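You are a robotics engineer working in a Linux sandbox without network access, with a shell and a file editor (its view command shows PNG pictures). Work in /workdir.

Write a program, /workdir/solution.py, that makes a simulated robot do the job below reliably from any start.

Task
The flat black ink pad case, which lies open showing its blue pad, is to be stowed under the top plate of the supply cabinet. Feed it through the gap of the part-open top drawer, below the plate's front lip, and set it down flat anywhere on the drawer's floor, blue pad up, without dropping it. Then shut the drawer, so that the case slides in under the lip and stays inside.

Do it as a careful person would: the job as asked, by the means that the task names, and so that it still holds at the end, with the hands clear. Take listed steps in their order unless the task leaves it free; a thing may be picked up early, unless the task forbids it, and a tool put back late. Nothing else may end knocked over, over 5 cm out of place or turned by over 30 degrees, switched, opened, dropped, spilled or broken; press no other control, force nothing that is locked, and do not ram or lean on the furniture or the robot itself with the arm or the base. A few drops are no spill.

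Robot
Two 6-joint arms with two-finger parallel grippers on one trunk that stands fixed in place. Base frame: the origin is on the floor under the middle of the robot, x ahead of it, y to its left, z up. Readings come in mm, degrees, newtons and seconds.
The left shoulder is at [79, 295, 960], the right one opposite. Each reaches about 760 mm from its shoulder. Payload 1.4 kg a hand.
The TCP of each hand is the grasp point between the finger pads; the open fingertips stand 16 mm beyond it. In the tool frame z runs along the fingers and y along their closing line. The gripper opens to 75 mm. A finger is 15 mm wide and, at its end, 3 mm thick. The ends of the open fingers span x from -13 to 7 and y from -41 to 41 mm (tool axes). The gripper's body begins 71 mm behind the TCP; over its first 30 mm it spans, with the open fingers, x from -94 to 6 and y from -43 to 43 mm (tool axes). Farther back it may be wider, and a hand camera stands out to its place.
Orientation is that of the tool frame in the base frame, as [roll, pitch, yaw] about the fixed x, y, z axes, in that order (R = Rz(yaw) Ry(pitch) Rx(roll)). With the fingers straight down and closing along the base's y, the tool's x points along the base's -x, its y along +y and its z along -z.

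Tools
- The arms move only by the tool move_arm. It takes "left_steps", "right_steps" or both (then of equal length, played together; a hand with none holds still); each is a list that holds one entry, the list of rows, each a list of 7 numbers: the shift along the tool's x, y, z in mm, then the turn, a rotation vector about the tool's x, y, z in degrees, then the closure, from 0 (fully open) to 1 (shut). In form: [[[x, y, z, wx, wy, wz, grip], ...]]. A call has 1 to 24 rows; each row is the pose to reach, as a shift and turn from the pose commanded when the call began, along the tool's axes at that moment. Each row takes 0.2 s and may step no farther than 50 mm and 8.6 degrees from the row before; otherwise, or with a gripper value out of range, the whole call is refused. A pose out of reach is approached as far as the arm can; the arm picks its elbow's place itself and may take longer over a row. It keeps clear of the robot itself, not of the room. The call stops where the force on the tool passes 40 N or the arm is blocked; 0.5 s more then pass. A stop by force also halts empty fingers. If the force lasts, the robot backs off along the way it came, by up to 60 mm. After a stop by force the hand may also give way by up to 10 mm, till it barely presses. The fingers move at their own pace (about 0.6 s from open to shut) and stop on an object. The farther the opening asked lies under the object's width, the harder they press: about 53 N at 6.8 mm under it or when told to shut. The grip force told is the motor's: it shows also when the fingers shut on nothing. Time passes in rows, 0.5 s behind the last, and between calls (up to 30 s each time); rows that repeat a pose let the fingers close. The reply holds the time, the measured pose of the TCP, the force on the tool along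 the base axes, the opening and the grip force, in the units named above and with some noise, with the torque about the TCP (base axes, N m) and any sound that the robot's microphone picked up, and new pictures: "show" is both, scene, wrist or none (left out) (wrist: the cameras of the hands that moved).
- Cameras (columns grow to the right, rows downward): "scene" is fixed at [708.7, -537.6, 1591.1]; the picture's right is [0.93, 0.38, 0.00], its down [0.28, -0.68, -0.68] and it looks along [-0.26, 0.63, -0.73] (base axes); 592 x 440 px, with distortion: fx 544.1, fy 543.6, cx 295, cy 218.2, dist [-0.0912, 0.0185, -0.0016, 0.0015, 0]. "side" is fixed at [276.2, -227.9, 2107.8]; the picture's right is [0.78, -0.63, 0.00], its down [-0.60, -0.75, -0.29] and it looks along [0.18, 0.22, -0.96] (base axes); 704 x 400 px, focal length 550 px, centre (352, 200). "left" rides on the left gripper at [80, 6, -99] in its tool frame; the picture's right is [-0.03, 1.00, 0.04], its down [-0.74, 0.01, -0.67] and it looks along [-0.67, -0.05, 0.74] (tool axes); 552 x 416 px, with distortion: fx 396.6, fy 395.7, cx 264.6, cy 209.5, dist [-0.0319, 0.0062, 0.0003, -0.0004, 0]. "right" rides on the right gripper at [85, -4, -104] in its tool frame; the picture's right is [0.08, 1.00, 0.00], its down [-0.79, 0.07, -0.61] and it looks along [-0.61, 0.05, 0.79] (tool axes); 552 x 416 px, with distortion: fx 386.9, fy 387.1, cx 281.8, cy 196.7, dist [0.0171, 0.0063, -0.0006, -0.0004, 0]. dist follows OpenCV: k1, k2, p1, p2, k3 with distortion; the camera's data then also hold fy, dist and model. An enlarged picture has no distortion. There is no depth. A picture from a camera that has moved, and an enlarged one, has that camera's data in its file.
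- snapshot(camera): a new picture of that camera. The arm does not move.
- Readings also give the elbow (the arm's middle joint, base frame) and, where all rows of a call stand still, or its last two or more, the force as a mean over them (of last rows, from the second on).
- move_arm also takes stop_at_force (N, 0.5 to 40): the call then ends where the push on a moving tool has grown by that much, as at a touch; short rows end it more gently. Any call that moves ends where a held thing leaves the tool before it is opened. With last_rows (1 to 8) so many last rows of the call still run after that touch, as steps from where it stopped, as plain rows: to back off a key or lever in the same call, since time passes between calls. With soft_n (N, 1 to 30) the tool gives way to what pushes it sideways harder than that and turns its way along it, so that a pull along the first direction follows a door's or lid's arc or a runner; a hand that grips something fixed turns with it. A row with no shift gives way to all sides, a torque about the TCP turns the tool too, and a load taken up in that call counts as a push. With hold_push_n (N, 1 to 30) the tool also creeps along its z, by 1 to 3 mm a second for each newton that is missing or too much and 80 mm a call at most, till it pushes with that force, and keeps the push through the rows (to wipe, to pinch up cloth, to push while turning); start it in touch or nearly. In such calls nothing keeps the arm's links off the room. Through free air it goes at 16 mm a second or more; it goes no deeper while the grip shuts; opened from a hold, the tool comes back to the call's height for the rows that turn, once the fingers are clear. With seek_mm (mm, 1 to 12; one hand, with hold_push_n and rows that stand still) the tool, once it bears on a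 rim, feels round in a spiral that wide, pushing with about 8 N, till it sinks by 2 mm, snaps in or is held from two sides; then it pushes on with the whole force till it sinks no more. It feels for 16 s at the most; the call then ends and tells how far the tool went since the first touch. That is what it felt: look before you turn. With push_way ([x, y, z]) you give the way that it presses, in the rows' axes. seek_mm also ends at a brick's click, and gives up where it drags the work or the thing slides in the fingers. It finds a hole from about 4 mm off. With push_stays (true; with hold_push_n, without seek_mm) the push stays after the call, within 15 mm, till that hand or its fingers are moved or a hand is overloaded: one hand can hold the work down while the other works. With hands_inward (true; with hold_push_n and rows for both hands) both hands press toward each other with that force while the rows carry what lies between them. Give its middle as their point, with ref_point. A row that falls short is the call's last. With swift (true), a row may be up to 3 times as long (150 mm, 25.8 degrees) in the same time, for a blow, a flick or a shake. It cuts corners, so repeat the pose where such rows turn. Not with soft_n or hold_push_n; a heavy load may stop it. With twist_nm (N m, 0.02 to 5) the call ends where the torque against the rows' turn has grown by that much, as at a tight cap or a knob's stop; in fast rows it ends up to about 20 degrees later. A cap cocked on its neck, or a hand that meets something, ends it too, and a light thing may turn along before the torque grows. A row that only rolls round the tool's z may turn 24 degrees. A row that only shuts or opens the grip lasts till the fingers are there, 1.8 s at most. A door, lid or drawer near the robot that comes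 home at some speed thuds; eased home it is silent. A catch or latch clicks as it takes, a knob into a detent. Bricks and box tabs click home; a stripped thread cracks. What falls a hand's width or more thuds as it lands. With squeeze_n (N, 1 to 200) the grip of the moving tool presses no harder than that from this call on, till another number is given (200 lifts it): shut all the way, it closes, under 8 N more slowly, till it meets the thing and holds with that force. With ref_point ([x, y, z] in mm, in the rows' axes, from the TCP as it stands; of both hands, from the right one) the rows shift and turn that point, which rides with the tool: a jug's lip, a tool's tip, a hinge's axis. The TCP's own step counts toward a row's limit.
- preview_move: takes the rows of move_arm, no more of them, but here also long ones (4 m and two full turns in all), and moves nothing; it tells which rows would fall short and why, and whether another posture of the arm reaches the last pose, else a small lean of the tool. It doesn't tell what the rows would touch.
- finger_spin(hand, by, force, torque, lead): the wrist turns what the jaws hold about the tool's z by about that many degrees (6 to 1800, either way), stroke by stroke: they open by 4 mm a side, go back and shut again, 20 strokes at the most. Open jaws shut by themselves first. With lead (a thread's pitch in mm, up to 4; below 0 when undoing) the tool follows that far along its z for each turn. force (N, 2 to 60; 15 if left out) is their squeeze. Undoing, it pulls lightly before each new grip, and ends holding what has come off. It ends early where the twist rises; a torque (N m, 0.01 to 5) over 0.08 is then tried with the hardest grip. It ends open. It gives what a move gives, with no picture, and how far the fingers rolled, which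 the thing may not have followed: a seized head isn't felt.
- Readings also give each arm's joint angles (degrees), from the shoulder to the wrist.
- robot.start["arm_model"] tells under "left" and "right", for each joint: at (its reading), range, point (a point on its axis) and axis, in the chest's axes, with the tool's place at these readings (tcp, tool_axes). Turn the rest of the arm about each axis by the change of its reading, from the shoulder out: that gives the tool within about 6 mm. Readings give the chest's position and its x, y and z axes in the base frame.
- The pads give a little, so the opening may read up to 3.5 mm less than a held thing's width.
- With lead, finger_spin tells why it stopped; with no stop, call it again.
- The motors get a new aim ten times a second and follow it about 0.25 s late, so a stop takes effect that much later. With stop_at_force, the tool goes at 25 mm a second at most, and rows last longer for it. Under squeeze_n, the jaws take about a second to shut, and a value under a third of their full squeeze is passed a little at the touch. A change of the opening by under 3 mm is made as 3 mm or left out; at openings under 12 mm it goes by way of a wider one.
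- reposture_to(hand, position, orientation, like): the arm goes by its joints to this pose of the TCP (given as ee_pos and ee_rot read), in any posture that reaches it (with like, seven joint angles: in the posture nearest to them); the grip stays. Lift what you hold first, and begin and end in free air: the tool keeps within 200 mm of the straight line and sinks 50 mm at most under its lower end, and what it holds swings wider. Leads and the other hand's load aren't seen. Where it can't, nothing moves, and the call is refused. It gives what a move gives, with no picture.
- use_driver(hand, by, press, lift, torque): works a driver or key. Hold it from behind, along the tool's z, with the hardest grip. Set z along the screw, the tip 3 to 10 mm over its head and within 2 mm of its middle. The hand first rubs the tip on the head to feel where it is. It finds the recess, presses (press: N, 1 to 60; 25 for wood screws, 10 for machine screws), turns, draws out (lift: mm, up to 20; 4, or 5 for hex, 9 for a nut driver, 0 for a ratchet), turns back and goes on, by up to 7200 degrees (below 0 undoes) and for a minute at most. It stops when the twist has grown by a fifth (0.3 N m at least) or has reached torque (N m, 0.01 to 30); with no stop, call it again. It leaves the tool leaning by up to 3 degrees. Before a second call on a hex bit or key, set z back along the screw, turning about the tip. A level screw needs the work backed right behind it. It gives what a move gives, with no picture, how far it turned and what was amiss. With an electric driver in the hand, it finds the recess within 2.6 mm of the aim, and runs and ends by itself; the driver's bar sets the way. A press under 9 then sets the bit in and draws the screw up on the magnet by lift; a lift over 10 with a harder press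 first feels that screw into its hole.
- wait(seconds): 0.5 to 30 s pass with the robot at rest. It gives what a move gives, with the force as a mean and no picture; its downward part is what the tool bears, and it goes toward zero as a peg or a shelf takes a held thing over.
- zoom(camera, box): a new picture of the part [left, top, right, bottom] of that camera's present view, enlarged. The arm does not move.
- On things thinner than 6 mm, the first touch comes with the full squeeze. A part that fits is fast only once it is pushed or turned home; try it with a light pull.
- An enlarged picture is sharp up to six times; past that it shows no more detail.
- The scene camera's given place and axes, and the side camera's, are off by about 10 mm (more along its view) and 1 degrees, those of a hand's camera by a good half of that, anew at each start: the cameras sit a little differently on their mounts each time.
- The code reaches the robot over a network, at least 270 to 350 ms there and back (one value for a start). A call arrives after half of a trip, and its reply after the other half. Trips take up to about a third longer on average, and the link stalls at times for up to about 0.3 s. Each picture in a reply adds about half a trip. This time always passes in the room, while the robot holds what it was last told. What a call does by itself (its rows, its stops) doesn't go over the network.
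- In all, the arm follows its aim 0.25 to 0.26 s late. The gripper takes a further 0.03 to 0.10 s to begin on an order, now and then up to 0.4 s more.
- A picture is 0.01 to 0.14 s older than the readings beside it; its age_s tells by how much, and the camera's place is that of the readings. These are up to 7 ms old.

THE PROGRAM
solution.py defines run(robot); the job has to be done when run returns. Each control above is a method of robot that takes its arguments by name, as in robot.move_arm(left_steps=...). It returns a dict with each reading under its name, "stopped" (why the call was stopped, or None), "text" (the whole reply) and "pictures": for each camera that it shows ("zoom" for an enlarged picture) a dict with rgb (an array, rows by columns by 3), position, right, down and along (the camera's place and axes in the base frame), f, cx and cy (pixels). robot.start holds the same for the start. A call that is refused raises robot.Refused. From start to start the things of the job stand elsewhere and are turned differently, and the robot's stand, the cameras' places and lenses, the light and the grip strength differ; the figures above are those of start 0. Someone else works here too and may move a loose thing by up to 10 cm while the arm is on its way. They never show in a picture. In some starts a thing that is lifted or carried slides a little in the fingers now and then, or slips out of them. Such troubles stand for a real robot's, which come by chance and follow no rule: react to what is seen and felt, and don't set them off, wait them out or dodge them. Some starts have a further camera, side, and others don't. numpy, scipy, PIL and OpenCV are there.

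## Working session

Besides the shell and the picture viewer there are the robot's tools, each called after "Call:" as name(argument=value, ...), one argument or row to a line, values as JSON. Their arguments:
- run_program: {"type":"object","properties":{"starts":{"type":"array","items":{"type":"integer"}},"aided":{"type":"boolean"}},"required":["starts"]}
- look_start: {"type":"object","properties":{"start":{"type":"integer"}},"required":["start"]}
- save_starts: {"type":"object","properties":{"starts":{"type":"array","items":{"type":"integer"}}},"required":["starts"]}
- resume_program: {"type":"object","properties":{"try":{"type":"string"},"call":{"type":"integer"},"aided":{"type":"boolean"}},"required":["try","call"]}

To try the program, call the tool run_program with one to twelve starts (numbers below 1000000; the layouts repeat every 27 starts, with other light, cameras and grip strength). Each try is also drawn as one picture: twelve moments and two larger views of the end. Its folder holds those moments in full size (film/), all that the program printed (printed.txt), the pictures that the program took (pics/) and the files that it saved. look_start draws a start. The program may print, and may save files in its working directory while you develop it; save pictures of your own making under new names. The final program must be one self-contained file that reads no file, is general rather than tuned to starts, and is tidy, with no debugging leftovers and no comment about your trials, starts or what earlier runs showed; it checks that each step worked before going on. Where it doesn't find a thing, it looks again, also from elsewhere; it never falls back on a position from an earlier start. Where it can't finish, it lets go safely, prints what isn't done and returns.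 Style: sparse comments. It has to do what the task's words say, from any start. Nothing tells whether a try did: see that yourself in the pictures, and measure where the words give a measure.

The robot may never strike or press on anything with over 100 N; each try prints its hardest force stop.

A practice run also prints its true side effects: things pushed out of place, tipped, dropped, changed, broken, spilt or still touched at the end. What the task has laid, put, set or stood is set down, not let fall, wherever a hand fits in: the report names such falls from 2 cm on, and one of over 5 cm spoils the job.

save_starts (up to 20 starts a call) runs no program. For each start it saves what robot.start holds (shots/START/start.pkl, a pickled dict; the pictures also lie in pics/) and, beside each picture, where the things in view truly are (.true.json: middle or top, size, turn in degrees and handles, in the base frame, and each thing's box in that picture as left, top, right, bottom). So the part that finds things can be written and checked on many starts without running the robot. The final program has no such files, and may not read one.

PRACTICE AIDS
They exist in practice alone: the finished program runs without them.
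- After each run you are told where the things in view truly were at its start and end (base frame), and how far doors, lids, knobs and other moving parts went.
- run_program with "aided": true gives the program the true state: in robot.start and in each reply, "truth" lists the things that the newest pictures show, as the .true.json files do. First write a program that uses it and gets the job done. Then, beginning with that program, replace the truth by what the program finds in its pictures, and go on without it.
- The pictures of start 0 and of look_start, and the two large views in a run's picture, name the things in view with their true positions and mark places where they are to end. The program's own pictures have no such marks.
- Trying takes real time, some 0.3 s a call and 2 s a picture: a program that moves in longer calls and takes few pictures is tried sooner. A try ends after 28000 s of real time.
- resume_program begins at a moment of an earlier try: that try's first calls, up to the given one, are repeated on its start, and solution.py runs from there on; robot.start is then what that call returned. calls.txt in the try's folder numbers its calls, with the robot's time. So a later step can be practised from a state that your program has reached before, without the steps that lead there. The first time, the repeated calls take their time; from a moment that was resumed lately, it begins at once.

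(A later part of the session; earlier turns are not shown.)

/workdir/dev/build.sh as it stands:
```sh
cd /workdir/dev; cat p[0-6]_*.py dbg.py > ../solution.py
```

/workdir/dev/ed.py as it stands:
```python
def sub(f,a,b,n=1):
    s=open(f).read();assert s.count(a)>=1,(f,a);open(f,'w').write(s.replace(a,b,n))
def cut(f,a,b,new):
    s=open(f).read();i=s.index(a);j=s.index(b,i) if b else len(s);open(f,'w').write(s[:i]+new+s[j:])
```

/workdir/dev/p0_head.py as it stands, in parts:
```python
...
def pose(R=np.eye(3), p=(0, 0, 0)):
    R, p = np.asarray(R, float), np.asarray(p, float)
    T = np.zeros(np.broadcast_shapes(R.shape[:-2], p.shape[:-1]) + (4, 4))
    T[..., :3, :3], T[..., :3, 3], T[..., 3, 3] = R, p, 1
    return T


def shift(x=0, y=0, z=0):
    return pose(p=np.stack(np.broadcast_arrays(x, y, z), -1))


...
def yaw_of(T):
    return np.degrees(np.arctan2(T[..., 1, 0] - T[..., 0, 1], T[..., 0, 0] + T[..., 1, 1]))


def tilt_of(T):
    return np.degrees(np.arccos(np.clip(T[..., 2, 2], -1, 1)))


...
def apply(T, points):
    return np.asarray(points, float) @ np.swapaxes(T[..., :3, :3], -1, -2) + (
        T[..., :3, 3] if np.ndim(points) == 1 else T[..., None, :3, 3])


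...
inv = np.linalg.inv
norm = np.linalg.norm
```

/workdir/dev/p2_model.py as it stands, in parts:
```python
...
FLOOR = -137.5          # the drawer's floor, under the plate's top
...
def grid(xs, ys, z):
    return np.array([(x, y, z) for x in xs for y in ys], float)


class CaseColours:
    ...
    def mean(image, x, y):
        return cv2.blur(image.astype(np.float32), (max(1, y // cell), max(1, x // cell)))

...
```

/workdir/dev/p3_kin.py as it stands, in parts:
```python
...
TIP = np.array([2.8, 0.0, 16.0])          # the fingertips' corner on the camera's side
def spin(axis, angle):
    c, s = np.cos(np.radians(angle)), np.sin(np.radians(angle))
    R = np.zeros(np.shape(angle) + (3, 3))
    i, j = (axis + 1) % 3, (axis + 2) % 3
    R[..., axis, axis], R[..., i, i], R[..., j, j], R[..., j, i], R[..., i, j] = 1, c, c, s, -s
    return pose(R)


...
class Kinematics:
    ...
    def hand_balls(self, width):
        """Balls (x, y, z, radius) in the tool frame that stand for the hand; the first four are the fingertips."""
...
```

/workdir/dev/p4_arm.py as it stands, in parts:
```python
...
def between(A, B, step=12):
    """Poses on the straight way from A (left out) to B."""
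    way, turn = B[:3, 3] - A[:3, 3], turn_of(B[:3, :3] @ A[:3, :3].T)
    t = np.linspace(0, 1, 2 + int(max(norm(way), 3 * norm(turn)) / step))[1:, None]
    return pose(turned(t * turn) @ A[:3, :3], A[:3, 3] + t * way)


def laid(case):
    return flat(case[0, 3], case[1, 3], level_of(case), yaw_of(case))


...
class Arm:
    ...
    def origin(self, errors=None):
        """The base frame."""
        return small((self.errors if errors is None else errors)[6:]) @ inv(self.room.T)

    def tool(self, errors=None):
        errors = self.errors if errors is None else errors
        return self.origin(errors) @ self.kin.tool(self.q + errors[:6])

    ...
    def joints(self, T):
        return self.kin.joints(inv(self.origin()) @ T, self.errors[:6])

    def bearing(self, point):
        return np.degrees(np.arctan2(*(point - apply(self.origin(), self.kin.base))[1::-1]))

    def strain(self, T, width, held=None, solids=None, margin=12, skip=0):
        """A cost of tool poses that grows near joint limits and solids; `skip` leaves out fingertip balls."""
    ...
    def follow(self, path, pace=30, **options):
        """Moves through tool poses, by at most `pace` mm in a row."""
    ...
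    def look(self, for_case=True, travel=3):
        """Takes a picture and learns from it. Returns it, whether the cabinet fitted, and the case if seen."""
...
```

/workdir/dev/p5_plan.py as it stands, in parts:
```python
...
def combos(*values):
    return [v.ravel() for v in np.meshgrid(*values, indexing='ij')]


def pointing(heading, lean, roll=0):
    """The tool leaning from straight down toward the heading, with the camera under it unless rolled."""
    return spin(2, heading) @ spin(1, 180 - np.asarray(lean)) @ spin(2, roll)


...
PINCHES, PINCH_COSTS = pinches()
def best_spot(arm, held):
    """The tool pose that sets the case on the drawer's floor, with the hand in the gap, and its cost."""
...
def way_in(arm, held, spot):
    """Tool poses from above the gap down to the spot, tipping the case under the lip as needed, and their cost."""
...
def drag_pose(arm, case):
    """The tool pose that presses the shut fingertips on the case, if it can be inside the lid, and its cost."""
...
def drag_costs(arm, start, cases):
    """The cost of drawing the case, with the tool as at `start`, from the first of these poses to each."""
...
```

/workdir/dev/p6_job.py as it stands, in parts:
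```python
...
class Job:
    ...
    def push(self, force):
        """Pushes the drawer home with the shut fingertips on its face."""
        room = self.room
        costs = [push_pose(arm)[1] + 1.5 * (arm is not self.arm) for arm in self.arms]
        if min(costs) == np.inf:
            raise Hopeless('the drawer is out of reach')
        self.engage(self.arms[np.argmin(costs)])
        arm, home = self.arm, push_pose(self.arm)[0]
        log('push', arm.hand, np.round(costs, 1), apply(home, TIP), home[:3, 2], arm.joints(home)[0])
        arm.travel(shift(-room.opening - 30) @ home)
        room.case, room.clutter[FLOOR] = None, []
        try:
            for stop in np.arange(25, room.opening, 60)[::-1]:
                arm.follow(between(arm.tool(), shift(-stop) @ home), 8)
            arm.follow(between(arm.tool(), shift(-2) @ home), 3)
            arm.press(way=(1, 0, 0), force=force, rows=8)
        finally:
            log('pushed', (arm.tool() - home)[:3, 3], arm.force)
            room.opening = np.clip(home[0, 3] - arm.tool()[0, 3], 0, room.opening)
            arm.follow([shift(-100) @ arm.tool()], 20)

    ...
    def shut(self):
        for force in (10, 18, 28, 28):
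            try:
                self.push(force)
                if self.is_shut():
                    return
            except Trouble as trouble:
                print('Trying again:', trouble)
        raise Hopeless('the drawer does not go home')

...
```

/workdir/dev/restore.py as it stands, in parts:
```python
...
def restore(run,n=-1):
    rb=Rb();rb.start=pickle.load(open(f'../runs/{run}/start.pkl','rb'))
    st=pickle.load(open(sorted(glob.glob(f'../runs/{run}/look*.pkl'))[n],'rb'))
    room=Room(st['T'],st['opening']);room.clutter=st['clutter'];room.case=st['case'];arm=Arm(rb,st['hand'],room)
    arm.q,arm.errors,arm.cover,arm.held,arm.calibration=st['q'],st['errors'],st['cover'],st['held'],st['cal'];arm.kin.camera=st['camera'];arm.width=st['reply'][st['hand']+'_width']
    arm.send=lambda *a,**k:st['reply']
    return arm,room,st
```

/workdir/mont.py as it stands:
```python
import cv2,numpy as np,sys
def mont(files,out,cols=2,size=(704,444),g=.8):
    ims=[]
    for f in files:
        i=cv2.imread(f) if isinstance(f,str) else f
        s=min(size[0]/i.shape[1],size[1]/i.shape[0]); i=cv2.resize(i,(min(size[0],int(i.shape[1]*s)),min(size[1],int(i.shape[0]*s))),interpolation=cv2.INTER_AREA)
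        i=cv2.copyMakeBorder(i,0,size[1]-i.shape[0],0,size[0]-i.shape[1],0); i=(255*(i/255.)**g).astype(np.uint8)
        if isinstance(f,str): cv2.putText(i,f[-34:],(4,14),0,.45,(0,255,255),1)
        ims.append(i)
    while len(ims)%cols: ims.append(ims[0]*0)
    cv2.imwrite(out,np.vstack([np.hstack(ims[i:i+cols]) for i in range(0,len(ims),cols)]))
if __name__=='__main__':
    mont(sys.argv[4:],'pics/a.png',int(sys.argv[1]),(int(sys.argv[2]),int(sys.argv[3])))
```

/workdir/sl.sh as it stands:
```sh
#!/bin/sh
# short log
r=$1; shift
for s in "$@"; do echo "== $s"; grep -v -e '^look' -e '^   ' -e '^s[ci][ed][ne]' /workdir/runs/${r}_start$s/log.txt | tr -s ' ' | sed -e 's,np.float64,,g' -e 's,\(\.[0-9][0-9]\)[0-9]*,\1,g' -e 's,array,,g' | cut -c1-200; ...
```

Call:
run_program(
  starts=[1000,1001,1002,1003,1004,1005,1006,1007,1008,1009,1010,1011],
)

```text
start 1000: the program ran to its end; ended at 45 s after 17 calls; force stops 0; side effects: none; picture: runs/028_start1000/film.png
truly, at the start (base frame, mm): ink pad middle [900.0, 362.0, 915.0], turned -139.0 degrees; top supply cabinet drawer inside top [703.0, 188.0, 769.0], turned -132.0 degrees; top supply cabinet drawer middle [654.0, 233.0, 788.0], slid to 213.6 (shut 0.0, open 475.0)
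truly, at the end (base frame, mm): ink pad middle [900.0, 362.0, 915.0], turned -139.0 degrees; top supply cabinet drawer inside top [703.0, 188.0, 769.0], turned -132.0 degrees; top supply cabinet drawer middle [654.0, 233.0, 788.0], slid to 213.6 (shut 0.0, open 475.0); wrapped notebook pack middle [422.0, -500.0, 1080.0], turned -130.0 degrees; wrapped notebook pack middle [354.0, -573.0, 1080.0], turned -135.0 degrees
truly, parts that move: top supply cabinet drawer slides from 0 (shut) to 475 (open) mm: 213.6 at the start, 213.6 to 213.6 on the way, 213.6 at the end; second supply cabinet drawer slides from 0 (shut) to 475 (open) mm: 0 at the start, 0 to 0 on the way, 0 at the end
Trying again: no way into the drawer was found.
Trying again: no way into the drawer was found.
The case is not stowed and the drawer is not shut: the arms cannot reach the case and a free place for it.

start 1001: the program ran to its end; ended at 176 s after 87 calls; force stops 0; side effects: none; picture: runs/028_start1001/film.png
truly, at the start (base frame, mm): ink pad middle [708.0, 189.0, 899.0], turned 112.0 degrees; top supply cabinet drawer inside top [783.0, 151.0, 753.0], turned -46.0 degrees; top supply cabinet drawer middle [735.0, 105.0, 772.0], slid to 185.0 (shut 0.0, open 475.0); roll of clear tape middle [672.0, 204.0, 765.0], turned 59.0 degrees
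truly, at the end (base frame, mm): ink pad middle [854.0, 164.0, 761.0], turned 38.0 degrees; top supply cabinet drawer middle [868.0, 234.0, 772.0], slid to 0.0 (shut 0.0, open 475.0)
truly, parts that move: top supply cabinet drawer slides from 0 (shut) to 475 (open) mm: 185 at the start, -0 to 185 on the way, 0 at the end; second supply cabinet drawer slides from 0 (shut) to 475 (open) mm: 0 at the start, 0 to 0 on the way, 0 at the end; third supply cabinet drawer slides from 0 (shut) to 475 (open) mm: 0 at the start, 0 to 0 on the way, 0 at the end
Trying again: no way into the drawer was found.
Trying again: no way into the drawer was found.

start 1002: the program ran to its end; ended at 165 s after 81 calls; force stops 0; side effects: none; picture: runs/028_start1002/film.png
truly, at the start (base frame, mm): ink pad middle [672.0, -25.0, 901.0], turned 41.0 degrees; top supply cabinet drawer inside top [714.0, -244.0, 755.0], turned -92.0 degrees; top supply cabinet drawer middle [648.0, -242.0, 774.0], slid to 147.2 (shut 0.0, open 475.0)
truly, at the end (base frame, mm): ink pad middle [721.0, -387.0, 763.0], turned -2.0 degrees; top supply cabinet drawer middle [795.0, -248.0, 774.0], slid to -0.0 (shut 0.0, open 475.0)
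truly, parts that move: top supply cabinet drawer slides from 0 (shut) to 475 (open) mm: 147.2 at the start, -0 to 147.2 on the way, -0 at the end; second supply cabinet drawer slides from 0 (shut) to 475 (open) mm: 0 at the start, 0 to 0 on the way, 0 at the end; third supply cabinet drawer slides from 0 (shut) to 475 (open) mm: 0 at the start, 0 to 0 on the way, 0 at the end

start 1003: the program ran to its end; ended at 114 s after 55 calls; force stops 0; side effects: none; picture: runs/028_start1003/film.png
truly, at the start (base frame, mm): ink pad middle [562.0, 260.0, 914.0], turned 71.0 degrees; top supply cabinet drawer inside top [683.0, 169.0, 768.0], turned -41.0 degrees; top supply cabinet drawer middle [639.0, 119.0, 787.0], slid to 213.5 (shut 0.0, open 475.0); roll of clear tape middle [546.0, 263.0, 780.0], turned 89.0 degrees
truly, at the end (base frame, mm): ink pad middle [777.0, 214.0, 777.0], turned 49.0 degrees; top supply cabinet drawer middle [780.0, 280.0, 787.0], slid to -0.0 (shut 0.0, open 475.0)
truly, parts that move: top supply cabinet drawer slides from 0 (shut) to 475 (open) mm: 213.5 at the start, -0 to 213.5 on the way, -0 at the end; second supply cabinet drawer slides from 0 (shut) to 475 (open) mm: 0 at the start, 0 to 0 on the way, 0 at the end; third supply cabinet drawer slides from 0 (shut) to 475 (open) mm: 0 at the start, 0 to 0 on the way, 0 at the end

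start 1004: the program ran to its end; ended at 115 s after 52 calls; force stops 0; side effects: none; picture: runs/028_start1004/film.png
truly, at the start (base frame, mm): ink pad middle [552.0, 233.0, 911.0], turned -93.0 degrees; top supply cabinet drawer inside top [716.0, 52.0, 765.0], turned -49.0 degrees; top supply cabinet drawer middle [665.0, 8.0, 784.0], slid to 185.0 (shut 0.0, open 475.0)
truly, at the end (base frame, mm): ink pad middle [726.0, 162.0, 773.0], turned -139.0 degrees; top supply cabinet drawer middle [806.0, 129.0, 784.0], slid to -0.0 (shut 0.0, open 475.0)
truly, parts that move: top supply cabinet drawer slides from 0 (shut) to 475 (open) mm: 185 at the start, -0 to 185 on the way, -0 at the end; second supply cabinet drawer slides from 0 (shut) to 475 (open) mm: 0 at the start, 0 to 0 on the way, 0 at the end; third supply cabinet drawer slides from 0 (shut) to 475 (open) mm: 0 at the start, 0 to 0 on the way, 0 at the end

start 1005: the program ran to its end; ended at 161 s after 76 calls; force stops 0; side effects: none; picture: runs/028_start1005/film.png
truly, at the start (base frame, mm): ink pad middle [520.0, 312.0, 905.0], turned -20.0 degrees; top supply cabinet drawer inside top [678.0, 168.0, 759.0], turned -42.0 degrees; top supply cabinet drawer middle [634.0, 118.0, 778.0], slid to 198.5 (shut 0.0, open 475.0); roll of clear tape middle [542.0, 263.0, 771.0], turned 88.0 degrees
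truly, at the end (base frame, mm): ink pad middle [801.0, 190.0, 767.0], turned 49.0 degrees; top supply cabinet drawer middle [766.0, 266.0, 778.0], slid to -0.0 (shut 0.0, open 475.0); rubber stamp middle [717.0, 347.0, 936.0], turned 48.0 degrees
truly, parts that move: top supply cabinet drawer slides from 0 (shut) to 475 (open) mm: 198.5 at the start, -0 to 198.5 on the way, -0 at the end; second supply cabinet drawer slides from 0 (shut) to 475 (open) mm: 0 at the start, 0 to 0 on the way, 0 at the end; third supply cabinet drawer slides from 0 (shut) to 475 (open) mm: 0 at the start, 0 to 0 on the way, 0 at the end

start 1006: the program ran to its end; ended at 368 s after 181 calls; force stops 0; side effects: none; picture: runs/028_start1006/film.png
truly, at the start (base frame, mm): ink pad middle [688.0, 93.0, 915.0], turned 21.0 degrees; top supply cabinet drawer inside top [752.0, -116.0, 770.0], turned -84.0 degrees; top supply cabinet drawer middle [686.0, -122.0, 788.0], slid to 170.5 (shut 0.0, open 475.0)
truly, at the end (base frame, mm): ink pad middle [832.0, -179.0, 778.0], turned 81.0 degrees; top supply cabinet drawer middle [856.0, -105.0, 788.0], slid to 0.2 (shut 0.0, open 475.0)
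truly, parts that move: top supply cabinet drawer slides from 0 (shut) to 475 (open) mm: 170.5 at the start, 0 to 170.5 on the way, 0.2 at the end; second supply cabinet drawer slides from 0 (shut) to 475 (open) mm: 0 at the start, 0 to 0 on the way, 0 at the end; notebook cover turns from 0 (shut) to 185 (open) degrees: -0 at the start, -0 to -0 on the way, -0 at the end; third supply cabinet drawer slides from 0 (shut) to 475 (open) mm: 0 at the start, 0 to 0 on the way, 0 at the end
Trying again: the case is not seen where it was.
Trying again: the goal is out of reach.

start 1007: the program ran to its end; ended at 127 s after 56 calls; force stops 1, the hardest at 40 N; side effects: none; picture: runs/028_start1007/film.png
truly, at the start (base frame, mm): ink pad middle [620.0, 247.0, 896.0], turned 127.0 degrees; top supply cabinet drawer inside top [755.0, 128.0, 750.0], turned -46.0 degrees; top supply cabinet drawer middle [707.0, 82.0, 769.0], slid to 198.9 (shut 0.0, open 475.0)
truly, at the end (base frame, mm): ink pad middle [833.0, 185.0, 758.0], turned 126.0 degrees; top supply cabinet drawer middle [850.0, 220.0, 769.0], slid to -0.0 (shut 0.0, open 475.0)
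truly, parts that move: top supply cabinet drawer slides from 0 (shut) to 475 (open) mm: 198.9 at the start, 0 to 198.9 on the way, -0 at the end; second supply cabinet drawer slides from 0 (shut) to 475 (open) mm: 0 at the start, 0 to 0 on the way, 0 at the end; third supply cabinet drawer slides from 0 (shut) to 475 (open) mm: 0 at the start, 0 to 0 on the way, 0 at the end
Trying again: the arm was stopped (stopped in row 10 (left hand): the force on the tool passed its limit at 40 N (the readings are from after the stop); the commanded pose is now the measured one)

start 1008: the program ran to its end; ended at 131 s after 63 calls; force stops 0; side effects: none; picture: runs/028_start1008/film.png
truly, at the start (base frame, mm): ink pad middle [471.0, 141.0, 900.0], turned 89.0 degrees; top supply cabinet drawer middle [551.0, -62.0, 773.0], slid to 219.5 (shut 0.0, open 475.0); roll of clear tape middle [470.0, 89.0, 766.0], turned 84.0 degrees
truly, at the end (base frame, mm): ink pad middle [722.0, 30.0, 762.0], turned 43.0 degrees; top supply cabinet drawer middle [709.0, 90.0, 773.0], slid to 0.2 (shut 0.0, open 475.0); rubber stamp middle [681.0, 159.0, 931.0], turned 44.0 degrees; roll of clear tape middle [631.0, 243.0, 766.0], turned 84.0 degrees
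truly, parts that move: top supply cabinet drawer slides from 0 (shut) to 475 (open) mm: 219.5 at the start, -0 to 219.5 on the way, 0.2 at the end; second supply cabinet drawer slides from 0 (shut) to 475 (open) mm: 0 at the start, 0 to 0 on the way, 0 at the end; third supply cabinet drawer slides from 0 (shut) to 475 (open) mm: 0 at the start, 0 to 0 on the way, 0 at the end

start 1009: the program ran to its end; ended at 169 s after 84 calls; force stops 1, the hardest at 40 N; side effects: none; picture: runs/028_start1009/film.png
truly, at the start (base frame, mm): ink pad middle [639.0, 175.0, 908.0], turned -84.0 degrees; top supply cabinet drawer middle [671.0, 98.0, 781.0], slid to 166.1 (shut 0.0, open 475.0); roll of clear tape middle [585.0, 246.0, 775.0], turned 86.0 degrees; rubber stamp middle [768.0, 273.0, 939.0], turned 46.0 degrees
truly, at the end (base frame, mm): ink pad middle [768.0, 154.0, 771.0], turned -135.0 degrees; top supply cabinet drawer middle [787.0, 217.0, 781.0], slid to -0.0 (shut 0.0, open 475.0)
truly, parts that move: top supply cabinet drawer slides from 0 (shut) to 475 (open) mm: 166.1 at the start, -0 to 166.1 on the way, -0 at the end; second supply cabinet drawer slides from 0 (shut) to 475 (open) mm: 0 at the start, 0 to 0 on the way, 0 at the end; notebook cover turns from 0 (shut) to 185 (open) degrees: -0 at the start, -0 to -0 on the way, -0 at the end; third supply cabinet drawer slides from 0 (shut) to 475 (open) mm: 0 at the start, 0 to 0 on the way, 0 at the end
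Trying again: the arm was stopped (stopped in row 10 (left hand): the force on the tool passed its limit at 40 N (the readings are from after the stop); the commanded pose is now the measured one)

start 1010: the program ran to its end; ended at 137 s after 62 calls; force stops 0; side effects: none; picture: runs/028_start1010/film.png
truly, at the start (base frame, mm): ink pad middle [626.0, 316.0, 913.0], turned 146.0 degrees; top supply cabinet drawer middle [724.0, 166.0, 786.0], slid to 185.0 (shut 0.0, open 475.0)
truly, at the end (base frame, mm): ink pad middle [857.0, 252.0, 775.0], turned 131.0 degrees; top supply cabinet drawer middle [847.0, 305.0, 786.0], slid to -0.0 (shut 0.0, open 475.0)
truly, parts that move: top supply cabinet drawer slides from 0 (shut) to 475 (open) mm: 185 at the start, -0 to 185 on the way, -0 at the end; third supply cabinet drawer slides from 0 (shut) to 475 (open) mm: 0 at the start, 0 to 0 on the way, 0 at the end
Trying again: the case is not seen where it was.

start 1011: the program ran to its end; ended at 130 s after 61 calls; force stops 0; side effects: none; picture: runs/028_start1011/film.png
truly, at the start (base frame, mm): ink pad middle [620.0, 196.0, 904.0], turned -110.0 degrees; top supply cabinet drawer middle [672.0, 34.0, 777.0], slid to 185.0 (shut 0.0, open 475.0)
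truly, at the end (base frame, mm): ink pad middle [751.0, 155.0, 767.0], turned -130.0 degrees; top supply cabinet drawer middle [807.0, 161.0, 777.0], slid to -0.0 (shut 0.0, open 475.0); rubber stamp middle [716.0, 297.0, 935.0], turned 43.0 degrees
truly, parts that move: top supply cabinet drawer slides from 0 (shut) to 475 (open) mm: 185 at the start, -0 to 185 on the way, -0 at the end; second supply cabinet drawer slides from 0 (shut) to 475 (open) mm: 0 at the start, 0 to 0 on the way, 0 at the end; third supply cabinet drawer slides from 0 (shut) to 475 (open) mm: 0 at the start, 0 to 0 on the way, 0 at the end
```

```bash
cd /workdir && sh sl.sh 028 1000 1001 1006 1007 1009; grep -h -e '^pushed' -e '^opening' runs/028_start*/log.txt | paste - -
```

```text
== 1000
seen [101.6 262.3 0.6] -97.96 tilt 0.12
plan 80
TROUBLE no way into the drawer was found
seen [103.6 264. 0.7] -97.4 tilt 0.12
plan 80
TROUBLE no way into the drawer was found
seen [103.3 263.2 0.3] -97.23 tilt 0.3
plan 80
end time 44.8 calls 17
== 1001
seen [70.1 77.2 1.3] 69.03 tilt 0.77
plan 15.8 left [54. 24. 2.] 50 (([ 90., 194.]), 69)
touch [-5.1 -8. 3. ] [ 2.8 -5.5 3. ]
grip 2.0
down [ 93. 191.1 4.2] 2.73 [ 0.8 -1.2 3.2]
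seen [ 88.4 190.9 -1.6] 70.42 tilt 1.15
plan 80
TROUBLE no way into the drawer was found
seen [ 87.3 192.1 2.9] 70.77 tilt 1.44
plan 80
TROUBLE no way into the drawer was found
seen [ 90. 190.4 -0.1] 70.16 tilt 1.29
plan 11.9 left [-54. 48. 2.] 41 None
touch [-1.2 -4.1 6. ] [ 3.5 -4.6 5.5]
grip 1.9
spot [ -87.1 25. -132. ] 6.53 1.82 15.0
down [ -36.3 -35.1 -132.9] 1.69 [-2.7 4.1 2.2]
seen [ -31.3 -40.7 -138.8] -6.91 tilt 0.89
push left [0.4 2.1] [ 8.3 68.7 -73.6] [ 0.9 -0.3 -0.2] [-27.5 67.1 71.1 -26.4 -55. -15.2]
pushed [ 3.2 1.6 -2. ] [-10. 10.3 5.2]
opening 4.38
end time 175.5 calls 87
== 1006
seen [ 70.7 216.3 0.9] 14.11 tilt 1.1
plan 38.1 right drag [-29.5 22.9 8.2] 58 (([90., 56.]), 14)
seen [ 70.3 214.5 1.3] 15.11 tilt 0.18
plan 22.8 left [-54. 24. 2.] 60 (([ 62., 102.]), 55)
seen [ 70.6 216.4 1. ] 14.14 tilt 1.15
plan 22.1 left [-54. 24. 2.] 60 (([ 62., 102.]), 34)
touch [ 6.3 -4.5 3.7] [ 4.2 -0.5 2.8]
grip 2.0
down [ 63. 100.5 3.5] 2.1 [ 7. -3.2 4.4]
seen [ 60. 101.7 -3.8] 31.29 tilt 0.74
plan 15.7 right [-28. 70.5 2. ] 50 (([ 62., -82.]), 31)
seen [ 53.1 106.9 0.8] 31.9 tilt 0.34
plan 16.2 right [28. 70.5 2. ] 60 (([ 62., -82.]), 32)
touch [5.3 0.1 5.5] [8.4 3.2 2.1]
grip 2.0
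down [ 67.2 -79.7 4.7] 2.28 [5.1 1.4 1.8]
seen [ 65. -81.7 -2. ] 31.62 tilt 0.46
plan 11.4 right [-28. 70.5 2. ] 41 None
TROUBLE the case is not seen where it was
seen [ 107.2 -109. 1.5] 30.89 tilt 0.76
plan 14.9 right [ 0. 70.5 2. ] 60 (([ 62., -82.]), 31)
touch [ 5.4 -3.1 4.8] [13.8 0.5 1.7]
grip 2.0
down [ 61.9 -81.1 4.9] 0.28 [ 8.1 -0.3 2.1]
seen [ 54.3 -90.3 -1.4] 29.47 tilt 0.37
plan 12.2 right [ 0. 70.5 2. ] 50 (([ 62., -82.]), 29)
touch [ 7.3 -2.7 3.4] [4.6 0.6 2.4]
grip 2.0
down [ 69.6 -82.3 0.4] 3.08 [4.3 0.4 0.9]
seen [ 44.5 -95.2 -1.6] 27.3 tilt 0.51
plan 11.6 right [ 0. 70.5 2. ] 41 None
TROUBLE the goal is out of reach
seen [ 42.9 -94.9 -0.2] 27.27 tilt 0.37
plan 10.8 right [ 0. 70.5 2. ] 41 None
touch [ 4.2 -1.3 4. ] [7.5 0.6 2.1]
grip 2.0
spot [ -58.8 -50. -132.2] 2.11 3.41 15.0
down [ 15.2 -66.2 -136. ] 1.68 [-3.6 -0.2 4.1]
seen [ 14.7 -69.8 -139.4] 75.26 tilt 0.61
push right [1.6 0.3] [ 8.7 68. -73.6] [ 1. 0. -0.2] [ 28.6 53.2 99.3 -50.1 23. 3.8]
pushed [ 4.5 -3.8 -5.1] [-18.5 -3.8 6.2]
opening 2.76
end time 368.0 calls 181
== 1007
seen [ 70.2 178.3 0.8] 84.03 tilt 1.17
plan 2.6 left [ 0. 70.5 2. ] 41 None
touch [-4.8 -5.8 3.5] [ 3.8 -3.2 2.8]
grip 2.1
spot [ -95.4 -0. -131.8] 0.78 0.43 20.0
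down [ -23.6 -15.1 -134.5] 1.71 [1.2 0.4 1.7]
seen [ -22.5 -12. -137.8] 82.7 tilt 0.21
push left [0.5 1.8] [ 10. -1.7 -61.8] [ 0.9 -0.5 0. ] [-30.6 72.5 72.5 -56.9 -44.7 -3. ]
!! 47 stopped in row 10 (left hand): the force on the tool passed its limit at 40 N (the readings are from after the stop); the commanded pose is now the measured one left joints allow a turn about th
pushed [ 0.1 -0. 3.3] [-0.3 0.3 -0.3]
push left [0.2 1.6] [ 10.5 -1.9 -61.8] [ 1. -0.3 0. ] [-33.5 81.7 51.8 -45.3 -62.6 -3.1]
pushed [ 9.2 -13.7 -1.4] [-19.4 12.2 5.8]
opening 1.26
end time 126.5 calls 56
== 1009
seen [83.4 79.7 3.6] -130.09 tilt 0.73
plan 5.1 left [-54. 24. 2.] 41 (([ 90., 148.]), -130)
touch [1.9 6. 4.1] [ 4.2 -5.7 1.7]
grip 2.0
down [ 92.5 145. 2.4] 1.41 [ 2.4 -2.9 3.6]
seen [ 92.5 142.5 1.7] -130.39 tilt 0.65
plan 1.9 left [54. 24. 2.] 41 None
touch [1.7 6.4 4.3] [ 3.8 -6.5 5. ]
grip 2.0
spot [ -63.6 -50. -132.3] 1.05 0.51 20.0
down [ -9. -29.9 -133.2] 1.5 [-2.1 8.9 3.4]
seen [ -11.1 -33.8 -138.8] 178.94 tilt 1.3
push left [0.5 1.7] [ 10. -1.7 -61.8] [ 0.9 -0.5 0. ] [-34.9 64.3 89.1 -65.3 -50.7 -1.9]
!! 75 stopped in row 10 (left hand): the force on the tool passed its limit at 40 N (the readings are from after the stop); the commanded pose is now the measured one left joints allow a turn about th
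pushed [-0.7 2.4 -2.9] [0.7 0.7 0.2]
push left [0.2 1.6] [ 10.5 -1.9 -61.8] [ 1. -0.3 0. ] [-37.6 71. 73.1 -56. -68.3 -1.8]
pushed [ 8. -7. -1.] [-19.4 17.2 7.4]
opening 1.72
end time 168.9 calls 84
pushed [ 3.2  1.6 -2. ] [-10.   10.3   5.2]	opening 4.38
pushed [16.4  7.6  3.5] [-16.   -5.7   6.3]	opening -0.01
pushed [4.7 4.3 6.2] [-10.7  12.2   3. ]	opening 1.8
pushed [-0.6  1.3  6.7] [-10.4   8.7   2.9]	opening 1.73
pushed [4.7 8.6 3.5] [-11.    6.2   2.1]	opening 0.53
pushed [ 4.5 -3.8 -5.1] [-18.5  -3.8   6.2]	opening 2.76
pushed [ 0.1 -0.   3.3] [-0.3  0.3 -0.3]	pushed [  9.2 -13.7  -1.4] [-19.4  12.2   5.8]
opening 1.26	pushed [-1.4 -5.4  1. ] [-16.8   6.5   7.9]
opening 5.0	pushed [-0.7  2.4 -2.9] [0.7 0.7 0.2]
pushed [ 8. -7. -1.] [-19.4  17.2   7.4]	opening 1.72
pushed [6.3 3.8 6.9] [-14.   19.1   3.6]	opening 5.4
pushed [-0.4  0.4  7.2] [-10.2   7.3   3.8]	opening 1.45
```

```bash
cd /workdir && cat dev/restore.py; python3 mont.py 3 492 366 runs/028_start1000/pics/000_scene.png runs/028_start1001/pics/000_scene.png runs/028_start1006/pics/000_scene.png runs/028_start1000/look01.jpg runs/028_start1001/look00.jpg runs/028_start1001/look01.jpg
```

```text
from util import *
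log=print
exec(parts(0,1,2,3,4,5))
class Rb: pass
def restore(run,n=-1):
    rb=Rb();rb.start=pickle.load(open(f'../runs/{run}/start.pkl','rb'))
    st=pickle.load(open(sorted(glob.glob(f'../runs/{run}/look*.pkl'))[n],'rb'))
    room=Room(st['T'],st['opening']);room.clutter=st['clutter'];room.case=st['case'];arm=Arm(rb,st['hand'],room)
    arm.q,arm.errors,arm.cover,arm.held,arm.calibration=st['q'],st['errors'],st['cover'],st['held'],st['cal'];arm.kin.camera=st['camera'];arm.width=st['reply'][st['hand']+'_width']
    arm.send=lambda *a,**k:st['reply']
    return arm,room,st
```

View /workdir/pics/a.png

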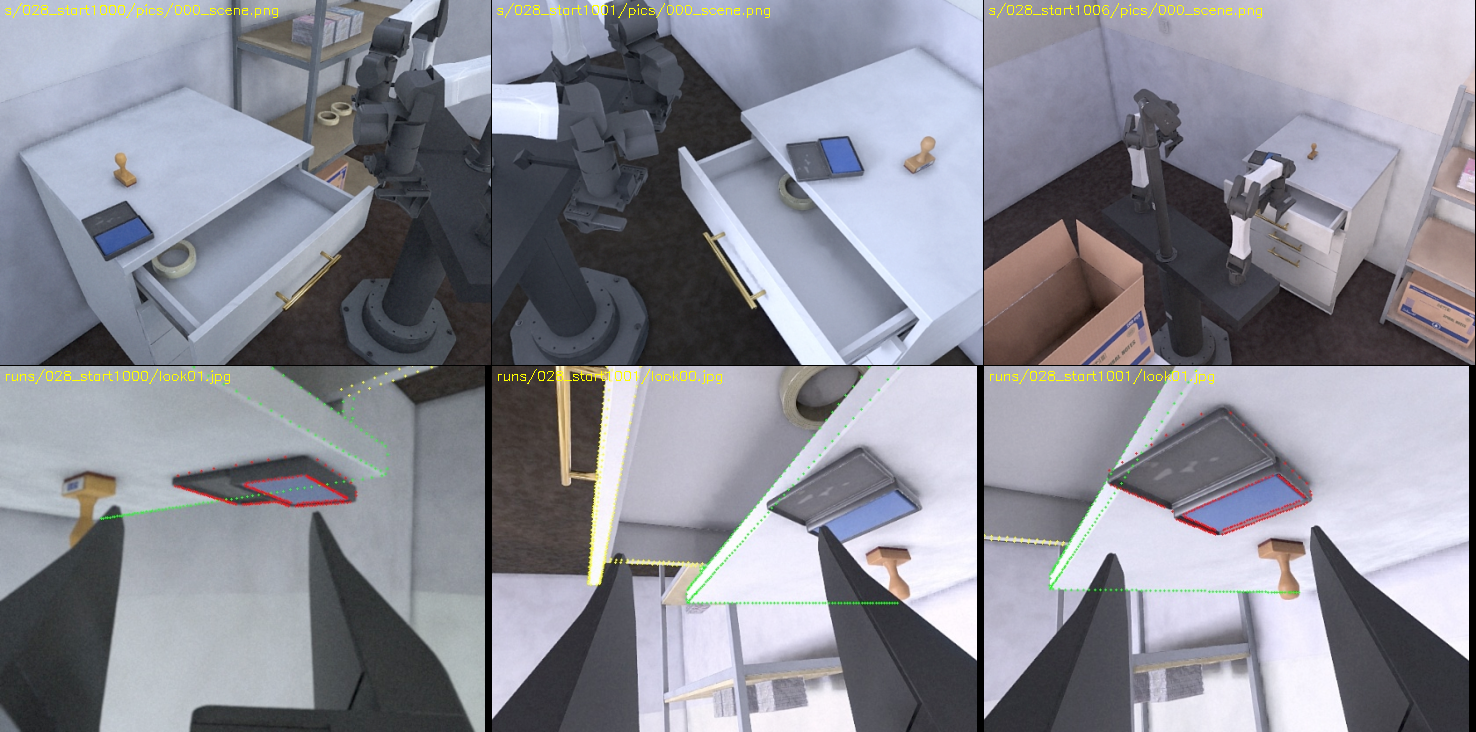

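```bash
cd /workdir && cat > solution.py <<'E'
import numpy as np
from scipy.spatial.transform import Rotation
np.set_printoptions(suppress=True,precision=1)
def run(robot):
    r=robot.start;n=np.array([143,138,0.]);n/=np.linalg.norm(n);M=np.array([n,[-n[1],n[0],0],[0,0,1]])
    p0=np.array(r['left_ee_pos']);print(M@r['left_ft_force'])
    for k in range(14):
        R=Rotation.from_euler('xyz',r['left_ee_rot'],degrees=True).as_matrix()
        r=robot.move_arm(left_steps=[[[*(R.T@n*3).tolist(),0,0,0,1]]])
        print(3*k+3,M@(r['left_ee_pos']-p0),M@r['left_ft_force'],r['stopped'],[l for l in r['text'].splitlines() if 'ound' in l])
        if r['stopped']:break
E
```

```text
(no output)
```

Call:
resume_program(
  try="028_start1007",
  call=46,
)

```text
start 1007: the program ran to its end; ended at 115 s after 14 calls; force stops 0; side effects: cabinet drawer4 is still touched; picture: runs/029_start1007/film.png
truly, at the start (base frame, mm): ink pad middle [620.0, 247.0, 896.0], turned 127.0 degrees; top supply cabinet drawer inside top [755.0, 128.0, 750.0], turned -46.0 degrees; top supply cabinet drawer middle [707.0, 82.0, 769.0], slid to 198.9 (shut 0.0, open 475.0)
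truly, at the end (base frame, mm): ink pad middle [832.0, 184.0, 758.0], turned 126.0 degrees; top supply cabinet drawer middle [850.0, 220.0, 769.0], slid to -0.0 (shut 0.0, open 475.0); second supply cabinet drawer middle [850.0, 220.0, 625.0], slid to 0.0 (shut 0.0, open 475.0); rubber stamp middle [758.0, 354.0, 927.0], turned 44.0 degrees; roll of clear tape middle [769.0, 371.0, 762.0], turned 84.0 degrees; third supply cabinet drawer middle [850.0, 220.0, 482.0], slid to 0.0 (shut 0.0, open 475.0)
truly, parts that move: top supply cabinet drawer slides from 0 (shut) to 475 (open) mm: 198.9 at the start, -0 to 198.9 on the way, -0 at the end; second supply cabinet drawer slides from 0 (shut) to 475 (open) mm: 0 at the start, 0 to 0 on the way, 0 at the end; third supply cabinet drawer slides from 0 (shut) to 475 (open) mm: 0 at the start, 0 to 0 on the way, 0 at the end
[-4.6  4.9  3.6]
3 [ 2.6 -0.  -0.1] [-5.4  7.   4.1] None []
6 [4.4 0.2 0.1] [-5.8  4.2  2.2] None []
9 [7.1 0.1 0.2] [-6.1  5.8  3.7] None []
12 [10.6  0.2  0.1] [-5.   4.7  3.5] None []
15 [13.6  0.2  0.3] [-5.9  5.   2.9] None []
18 [20.3  1.8  0.3] [-4.8  3.9  3.5] None []
21 [32.   8.4  0. ] [-5.4  6.5  3.3] None []
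24 [32.3  8.4  0.2] [-4.2  3.9  2.3] None []
27 [32.6  8.3  0.2] [-6.2  8.1  2.4] None []
30 [32.9  7.9 -0.2] [-6.1 10.1  4.8] None []
33 [33.3  7.3 -0.7] [-9.1 10.2  4.5] None []
36 [33.6  7.2 -0.6] [-8.6 10.   4.6] None []
39 [34.   6.5 -1.2] [-13.9  15.9   7. ] None []
42 [34.   5.7 -1.4] [-12.5  15.7   7.9] None []
```

```bash
cd /workdir/dev; python3 - <<'E'
from ed import *
sub('p6_job.py','''            arm.follow(between(arm.tool(), shift(-2) @ home), 3)
''','''            for _ in range(25):     # small steps: the soft arm springs ahead when the drawer draws itself in
                if (home - arm.tool())[0, 3] < 4 or -arm.force[0] > force + 16:
                    break
                arm.follow([shift(3) @ arm.tool()], 1.6)
''')
sub('p6_job.py','(10, 18, 28, 28)','(6, 15, 28, 28)')
sub('p6_job.py','force=force, rows=8','force=force, rows=6')
sub('p6_job.py','np.arange(25, room.opening, 60)','np.arange(28, room.opening, 60)')
E
sh build.sh; cat > x_far.py <<'E'
from restore import *
arm,room,st=restore('028_start1000',1);arm.ready=True;room.case=laid(arm.look()[2]);case=room.case
spots = np.vstack([grid((-50,-47, -30, 0, 30, 47,50), (-67,-63, -40, -10), 15)])
k, turn, lean, roll = combos(range(len(spots)), (-21,-14,-7, 0,7, 14,21), (58,62,67,73,80,86), (-120,-105, -90,-75,-60, 0, 60,75, 90,105,120))
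points = apply(case, spots)[k]
R = pointing(arm.bearing(case[:3, 3]) + turn, lean, roll)
tips = apply(R, arm.kin.hand_balls(0)[:4, :3])
poses = pose(p=points - np.c_[tips[..., :2].mean(1), tips[..., 2].min(1)]) @ R
cost = arm.strain(poses, 0, skip=8) + arm.strain(shift(z=30) @ poses, 0, skip=8)
cost[(poses @ arm.kin.camera)[:, 2, 3]<10]=np.inf
for j in range(len(spots)):
    i=np.where(k==j,cost,np.inf).argmin()
    if cost[i]<np.inf and k[i]==j:print(spots[j],points[i],turn[i],lean[i],roll[i],round(cost[i],1),*arm.joints(poses[i]))
s,c=drag_pose(arm,case);print(c,apply(s,TIP))
x, y = combos((62, 90, 120), np.arange(-220, 241, 46))
cases=np.concatenate([[room.case],shift(x,y)@spin(2,yaw_of(room.case))])
print(drag_costs(arm,s,cases)[1:].reshape(3,-1),apply(arm.origin(),arm.kin.base))
print('-----')
for n in (1,5,8):
    arm,room,st=restore('028_start1001',n);arm.ready=True
    print(n,room.opening,np.array(room.clutter[FLOOR]).reshape(-1,6),apply(arm.origin(),arm.kin.base))
    out=[]
    for P in PINCHES:
        sp,c=best_spot(arm,inv(P))
        if c<np.inf: out.append((round(c,1),round(way_in(arm,inv(P),sp)[1],1),apply(P,TIP)[:2].round().tolist(),round(180-tilt_of(P)),apply(sp,TIP)[:2].round().tolist()))
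    for o in sorted(out)[:6]:print(*o)
E
python3 x_far.py
```

```text
   case 1.39 0.94 [141, 172]
[ 30. -67.  15.] [ 31.5 242.3  15. ] -14 80 75 4.3 [  8.7  77.2  35.1 -14.   19.3  80.5] 4.12779520638295
[ 30. -63.  15.] [ 35.4 241.8  15. ] -14 86 75 6.7 [  8.4  78.9  37.7 -24.7  19.3  78.6] 5.572204660670445
[ 47. -67.  15.] [ 29.1 225.5  15. ] -14 80 75 0.8 [  7.8  70.9  48.  -20.6  18.4  80.4] 12.77192241272129
[ 47. -63.  15.] [ 33.1 224.9  15. ] -21 80 75 1.2 [  9.6  73.   43.5 -17.6  27.1  82.1] 9.32796657857259
[ 47. -40.  15.] [ 55.9 221.8  15. ] -14 80 60 11.1 [  5.9  78.3  30.4 -10.5  16.6  65. ] 1.8953717949941504
[ 50. -67.  15.] [ 28.7 222.5  15. ] -14 80 60 0.7 [  8.   69.9  47.4 -19.   18.6  65.4] 12.275145698823097
[ 50. -63.  15.] [ 32.7 222.   15. ] -21 80 75 0.9 [  9.4  71.9  45.6 -18.6  26.9  82.1] 10.875502970041168
[ 50. -40.  15.] [ 55.5 218.8  15. ] -14 80 60 8.1 [  5.8  76.7  33.7 -12.2  16.5  65. ] 3.3786792381538135
18.61868667705283 [ 29.9 229.5  17. ]
[[inf inf inf inf inf inf inf inf inf inf inf]
 [inf inf inf inf inf inf inf inf inf inf inf]
 [inf inf inf inf inf inf inf inf inf inf inf]] [-478.5 -348.2   56.7]
-----
1 186.80675983792946 [[  -1.2   58.  -137.5   66.8  186.  -110.5]
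 [  -1.2   58.  -137.5   62.8  174.   -98.5]
 [  -1.8   38.  -137.5   86.2  126.  -110.5]
 [  -1.8   50.  -137.5   86.2  122.   -98.5]] [-325.8  613.9   66.1]
7.7 3.0 [-54.0, 48.0] 41 [-95.0, 25.0]
9.0 4.6 [28.0, 70.0] 41 [-104.0, 25.0]
5 186.80676772413455 [[  -1.2   58.  -137.5   66.8  186.  -110.5]
 [  -1.2   58.  -137.5   62.8  174.   -98.5]
 [  -1.8   38.  -137.5   86.2  126.  -110.5]
 [  -1.8   50.  -137.5   86.2  122.   -98.5]] [-326.1  623.8   75.3]
12.0 5.8 [-54.0, 48.0] 41 [-104.0, 25.0]
13.9 7.6 [28.0, 70.0] 41 [-104.0, 25.0]
8 186.80675754062702 [[  -1.8   58.  -137.5   66.2  182.  -110.5]
 [  -1.8   58.  -137.5   62.2  174.   -98.5]] [-327.6  625.    73.4]
7.3 inf [-54.0, 48.0] 36 [-104.0, 50.0]
7.7 2.8 [-54.0, 48.0] 41 [-95.0, 25.0]
7.7 3.1 [28.0, 70.0] 41 [-95.0, 25.0]
11.7 12.8 [28.0, 70.0] 36 [-112.0, 50.0]
14.6 inf [-54.0, 24.0] 41 [-104.0, 25.0]
20.2 inf [0.0, 70.0] 41 [-112.0, 25.0]
```

```bash
cd /workdir && awk '/seen \[ 54.3/,/seen \[ 42.9/' runs/028_start1006/log.txt | cut -c1-150
```

```text
seen [ 54.3 -90.3  -1.4] 29.47 tilt 0.37
plan 12.2 right  [ 0.  70.5  2. ] 50 (array([ 62., -82.]), 29)
look 20 call 103
   case 0.8 0.97 [113, 65, 137]
   cabinet [161   3] [161   7] [ 0.1  0.8  0.9  0.2 -0.1  0.2 -0. ] 0.5 
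look 21 call 108
   case 0.53 0.97 [52, 21, 11, -9, 104]
   cabinet [160   6] [181  11] [ 0.5 -0.5 -0.1  0.1  0.1 -0.1 -0. ] 0.8 
touch [ 7.3 -2.7  3.4] [4.6 0.6 2.4]
grip 2.0
look 22 call 115
   held [20] [31] [-0.9 -2.5 -0.5  2.1  2.6 -0.9]
   held [29] [40] [-1.5 -2.5 -0.1  2.4  3.  -0.8]
   cabinet [183   4] [203   9] [ 2.5 -0.3 -0.5  0.1 -0.1 -0.   0. ] 2.3 
look 23 call 117
   held [36] [39] [-1.4 -2.6 -2.1  1.2  3.1 -0.8]
   held [39] [39] [-5.1 -1.  -3.2  0.2  2.5 -1.2]
   cabinet [165   3] [187   5] [-16.3  -7.8   6.2  -0.9   0.4  -1.1  -0. ] 3.2 RESET
down [ 69.6 -82.3   0.4] 3.08 [4.3 0.4 0.9]
look 24 call 129
   case 1.25 0.96 [131, 40, 163]
   cabinet [211   9] [217  10] [19.7  8.  -1.6  0.5 -0.5  0.7  0. ] 2.3 RESET
seen [ 44.5 -95.2  -1.6] 27.3 tilt 0.51
plan 11.6 right  [ 0.  70.5  2. ] 41 None
TROUBLE the goal is out of reach
look 25 call 133
   case 1.27 0.92 [142, 60, 167]
   cabinet [199  17] [200  19] [ 0.8 -0.3  0.3 -0.  -0.1  0.1  0. ] 0.2 
seen [ 42.9 -94.9  -0.2] 27.27 tilt 0.37
```

```bash
cd /workdir && python3 mont.py 3 492 370 runs/028_start1006/look2[234].jpg; grep -c RESET runs/02[3-8]_start*/log.txt | grep -v ':0'; grep -h RESET runs/02[3-8]_start*/log.txt | tr -s ' '
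```

```text
runs/023_start11/log.txt:1
runs/023_start12/log.txt:1
runs/023_start15/log.txt:1
runs/023_start23/log.txt:2
runs/023_start24/log.txt:1
runs/023_start41/log.txt:1
runs/023_start7/log.txt:2
runs/023_start9/log.txt:3
runs/023_start97/log.txt:2
runs/024_start25/log.txt:1
runs/024_start26/log.txt:1
runs/024_start72/log.txt:1
runs/024_start89/log.txt:1
runs/024_start94/log.txt:2
runs/024_start96/log.txt:3
runs/026_start63/log.txt:1
runs/026_start86/log.txt:1
runs/027_start0/log.txt:1
runs/027_start12/log.txt:1
runs/027_start13/log.txt:1
runs/027_start2/log.txt:2
runs/027_start6/log.txt:2
runs/027_start8/log.txt:2
runs/027_start9/log.txt:1
runs/028_start1001/log.txt:2
runs/028_start1002/log.txt:2
runs/028_start1004/log.txt:3
runs/028_start1005/log.txt:2
runs/028_start1006/log.txt:5
runs/028_start1009/log.txt:1
runs/028_start1010/log.txt:1
 cabinet [61 23] [83 23] [-0.6 -0.2 -0.1 -0.2 -1.1 0.3 -0. ] 0.8 RESET
 cabinet [ 34 110] [ 34 111] [ 0.1 2.3 -4. -0.9 -0.4 0.9 1. ] 1.0 RESET
 cabinet [39 28] [51 28] [ 7.6 -6. -1.5 -0.3 0.5 -0.1 0. ] 0.7 RESET
 cabinet [ 23 135] [ 26 137] [-6.1 4.6 -7.6 0.8 -0.3 -0.6 1.9] 1.7 RESET
 cabinet [42 84] [44 84] [ 2.7 -1.9 1.1 -0.2 -0.9 0.1 1.6] 0.7 RESET
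 cabinet [ 34 117] [ 36 118] [ 1.3 0.4 0.4 -0.2 -0.5 0.7 0.7] 0.4 RESET
 cabinet [ 81 103] [ 90 111] [-2.9 0. -2.8 0.4 -0.2 -1.2 0.4] 1.2 RESET
 cabinet [88 16] [129 16] [ 0.4 0.6 1.8 0. 0.4 -0.3 -0. ] 0.2 RESET
 cabinet [128 97] [132 98] [ 2.4 -3.8 -2.4 0.4 -0.5 0.2 0.6] 0.4 RESET
 cabinet [245 11] [249 13] [ 3.4 3.2 1. 1.3 -0.7 0.6 0. ] 1.5 RESET
 cabinet [22 72] [24 72] [-1.7 0.5 -3.5 0.1 -1.1 -0.1 2.3] 1.4 RESET
 cabinet [64 70] [69 70] [ 3.5 -0.9 1.2 -0.4 1.4 1. 0.6] 1.1 RESET
 cabinet [75 81] [75 82] [ -3.8 0.4 -13.3 0.9 0.4 -0.2 -0.3] 0.4 RESET
 cabinet [143 108] [143 113] [ 1.1 -4.8 -1.3 0.1 0.1 0.1 0.3] 0.2 RESET
 cabinet [16 78] [19 78] [-4.7 -2.3 -5.6 -1.2 -0.3 0.3 1.9] 1.6 RESET
 cabinet [53 99] [ 56 101] [ 1.1 -4.5 3.1 -1.2 -0.1 1.4 0.9] 1.0 RESET
 cabinet [48 15] [56 15] [ 5.3 -4.6 -2.5 -0.2 0.2 0.1 0. ] 0.4 RESET
 cabinet [11 92] [11 95] [-2.2 -2. -0.2 0.4 -1.6 -0.6 2. ] 2.2 RESET
 cabinet [126 207] [126 215] [ 5.2 24.3 16.4 0.2 -2.1 0.9 -0. ] 1.1 RESET
 cabinet [ 67 105] [ 76 115] [-2.9 3.1 -3.5 0.3 -0.6 -0.9 1.5] 1.5 RESET
 cabinet [123 30] [133 30] [ 2.6 10.4 -3.3 0.7 -0.5 -0.3 -0. ] 0.6 RESET
 cabinet [62 95] [63 98] [-8. 6. 0.3 -0. -0.9 0.1 -0.1] 1.4 RESET
 cabinet [39 19] [45 19] [ 9.9 -4.8 -1.9 0. 0.6 -0.5 -0.5] 1.3 RESET
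 cabinet [75 0] [75 0] [-1.8 -0.9 1.3 -0.6 -0.5 -0.2 0. ] 0.4 RESET
 cabinet [35 92] [35 92] [-3.3 1.9 -4.8 0.4 -0.3 -0.5 1.3] 0.9 RESET
 cabinet [33 56] [33 56] [-5.1 -8.1 -4.5 -1. -0.2 0.1 0.3] 1.0 RESET
 cabinet [ 37 112] [ 37 112] [ 0.4 3.3 -4. -0.9 -0.4 0.9 1.4] 1.2 RESET
 cabinet [14 84] [17 84] [-3.8 -4.8 -5.1 -0.9 -0.5 0.4 0.9] 1.2 RESET
 cabinet [ 27 126] [ 50 129] [-7.7 -5.8 1.7 -0.1 -0.2 0. 0.8] 0.8 RESET
 cabinet [ 76 105] [ 97 111] [-1.8 13.7 1.6 -0.5 0.2 1. -0.6] 1.2 RESET
 cabinet [126 5] [144 10] [-2.3 2.9 3.5 0.8 3.2 -0. 0. ] 4.4 RESET
 cabinet [141 6] [155 6] [-8. -1.1 7.3 0.5 2.4 -0.6 -0. ] 2.8 RESET
 cabinet [109 113] [113 113] [ 3.7 -2.6 -1.9 -0.1 -1.8 0.6 0.4] 1.8 RESET
 cabinet [130 134] [163 134] [ 4.3 -1.8 1. 0.2 1.4 -1.2 0.6] 2.1 RESET
 cabinet [17 70] [31 70] [ 0.2 -3.1 -1.2 -0.5 -1. 0.3 1.1] 0.9 RESET
 cabinet [153 0] [174 0] [-1.4 -3.1 -2.9 -0.4 0.2 -0.4 0. ] 0.3 RESET
 cabinet [21 60] [24 60] [-9.2 -6.9 -1.5 -0.9 -0.2 0.2 0.6] 1.3 RESET
 cabinet [12 28] [12 28] [ -0.1 -12.2 -7.3 -0.9 0.6 -1.2 -0.1] 1.0 RESET
 cabinet [69 80] [74 85] [-4.5 15.8 6.9 0.8 -0.9 0.6 3.6] 2.8 RESET
 cabinet [159 6] [184 6] [ 0.5 7.9 -1.4 0.3 -3. 0.2 -0. ] 4.7 RESET
 cabinet [64 0] [66 0] [ 1.1 2.9 4.1 0.4 1.7 -0.4 0. ] 1.8 RESET
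 cabinet [53 63] [54 66] [ -5.6 -10.4 -0.5 -1.1 -0.5 -0.3 0.9] 0.8 RESET
 cabinet [134 0] [146 0] [-2. 4.7 -5.6 1.7 0.9 0.3 0. ] 0.8 RESET
 cabinet [66 64] [76 64] [-0.6 0.4 -2. -0.7 -0.3 1. 2.6] 1.4 RESET
 cabinet [119 49] [137 49] [-4.6 1. 2.9 0. -0.5 0.6 -0. ] 0.7 RESET
 cabinet [178 6] [210 8] [-4.3 -2.4 1.5 -0.1 -0.2 -0.4 -0. ] 0.3 RESET
 cabinet [165 3] [187 5] [-16.3 -7.8 6.2 -0.9 0.4 -1.1 -0. ] 3.2 RESET
 cabinet [211 9] [217 10] [19.7 8. -1.6 0.5 -0.5 0.7 0. ] 2.3 RESET
 cabinet [297 158] [299 158] [ 4.1 1. -3.2 0.3 -2.9 0.2 2.8] 4.2 RESET
 cabinet [93 83] [99 88] [-7.5 3. -1.1 0.1 -0.2 0.3 1.5] 0.8 RESET
 cabinet [152 119] [155 122] [ 1.4 -5.6 -3.2 0.1 -0.6 0.1 1.4] 0.7 RESET
```

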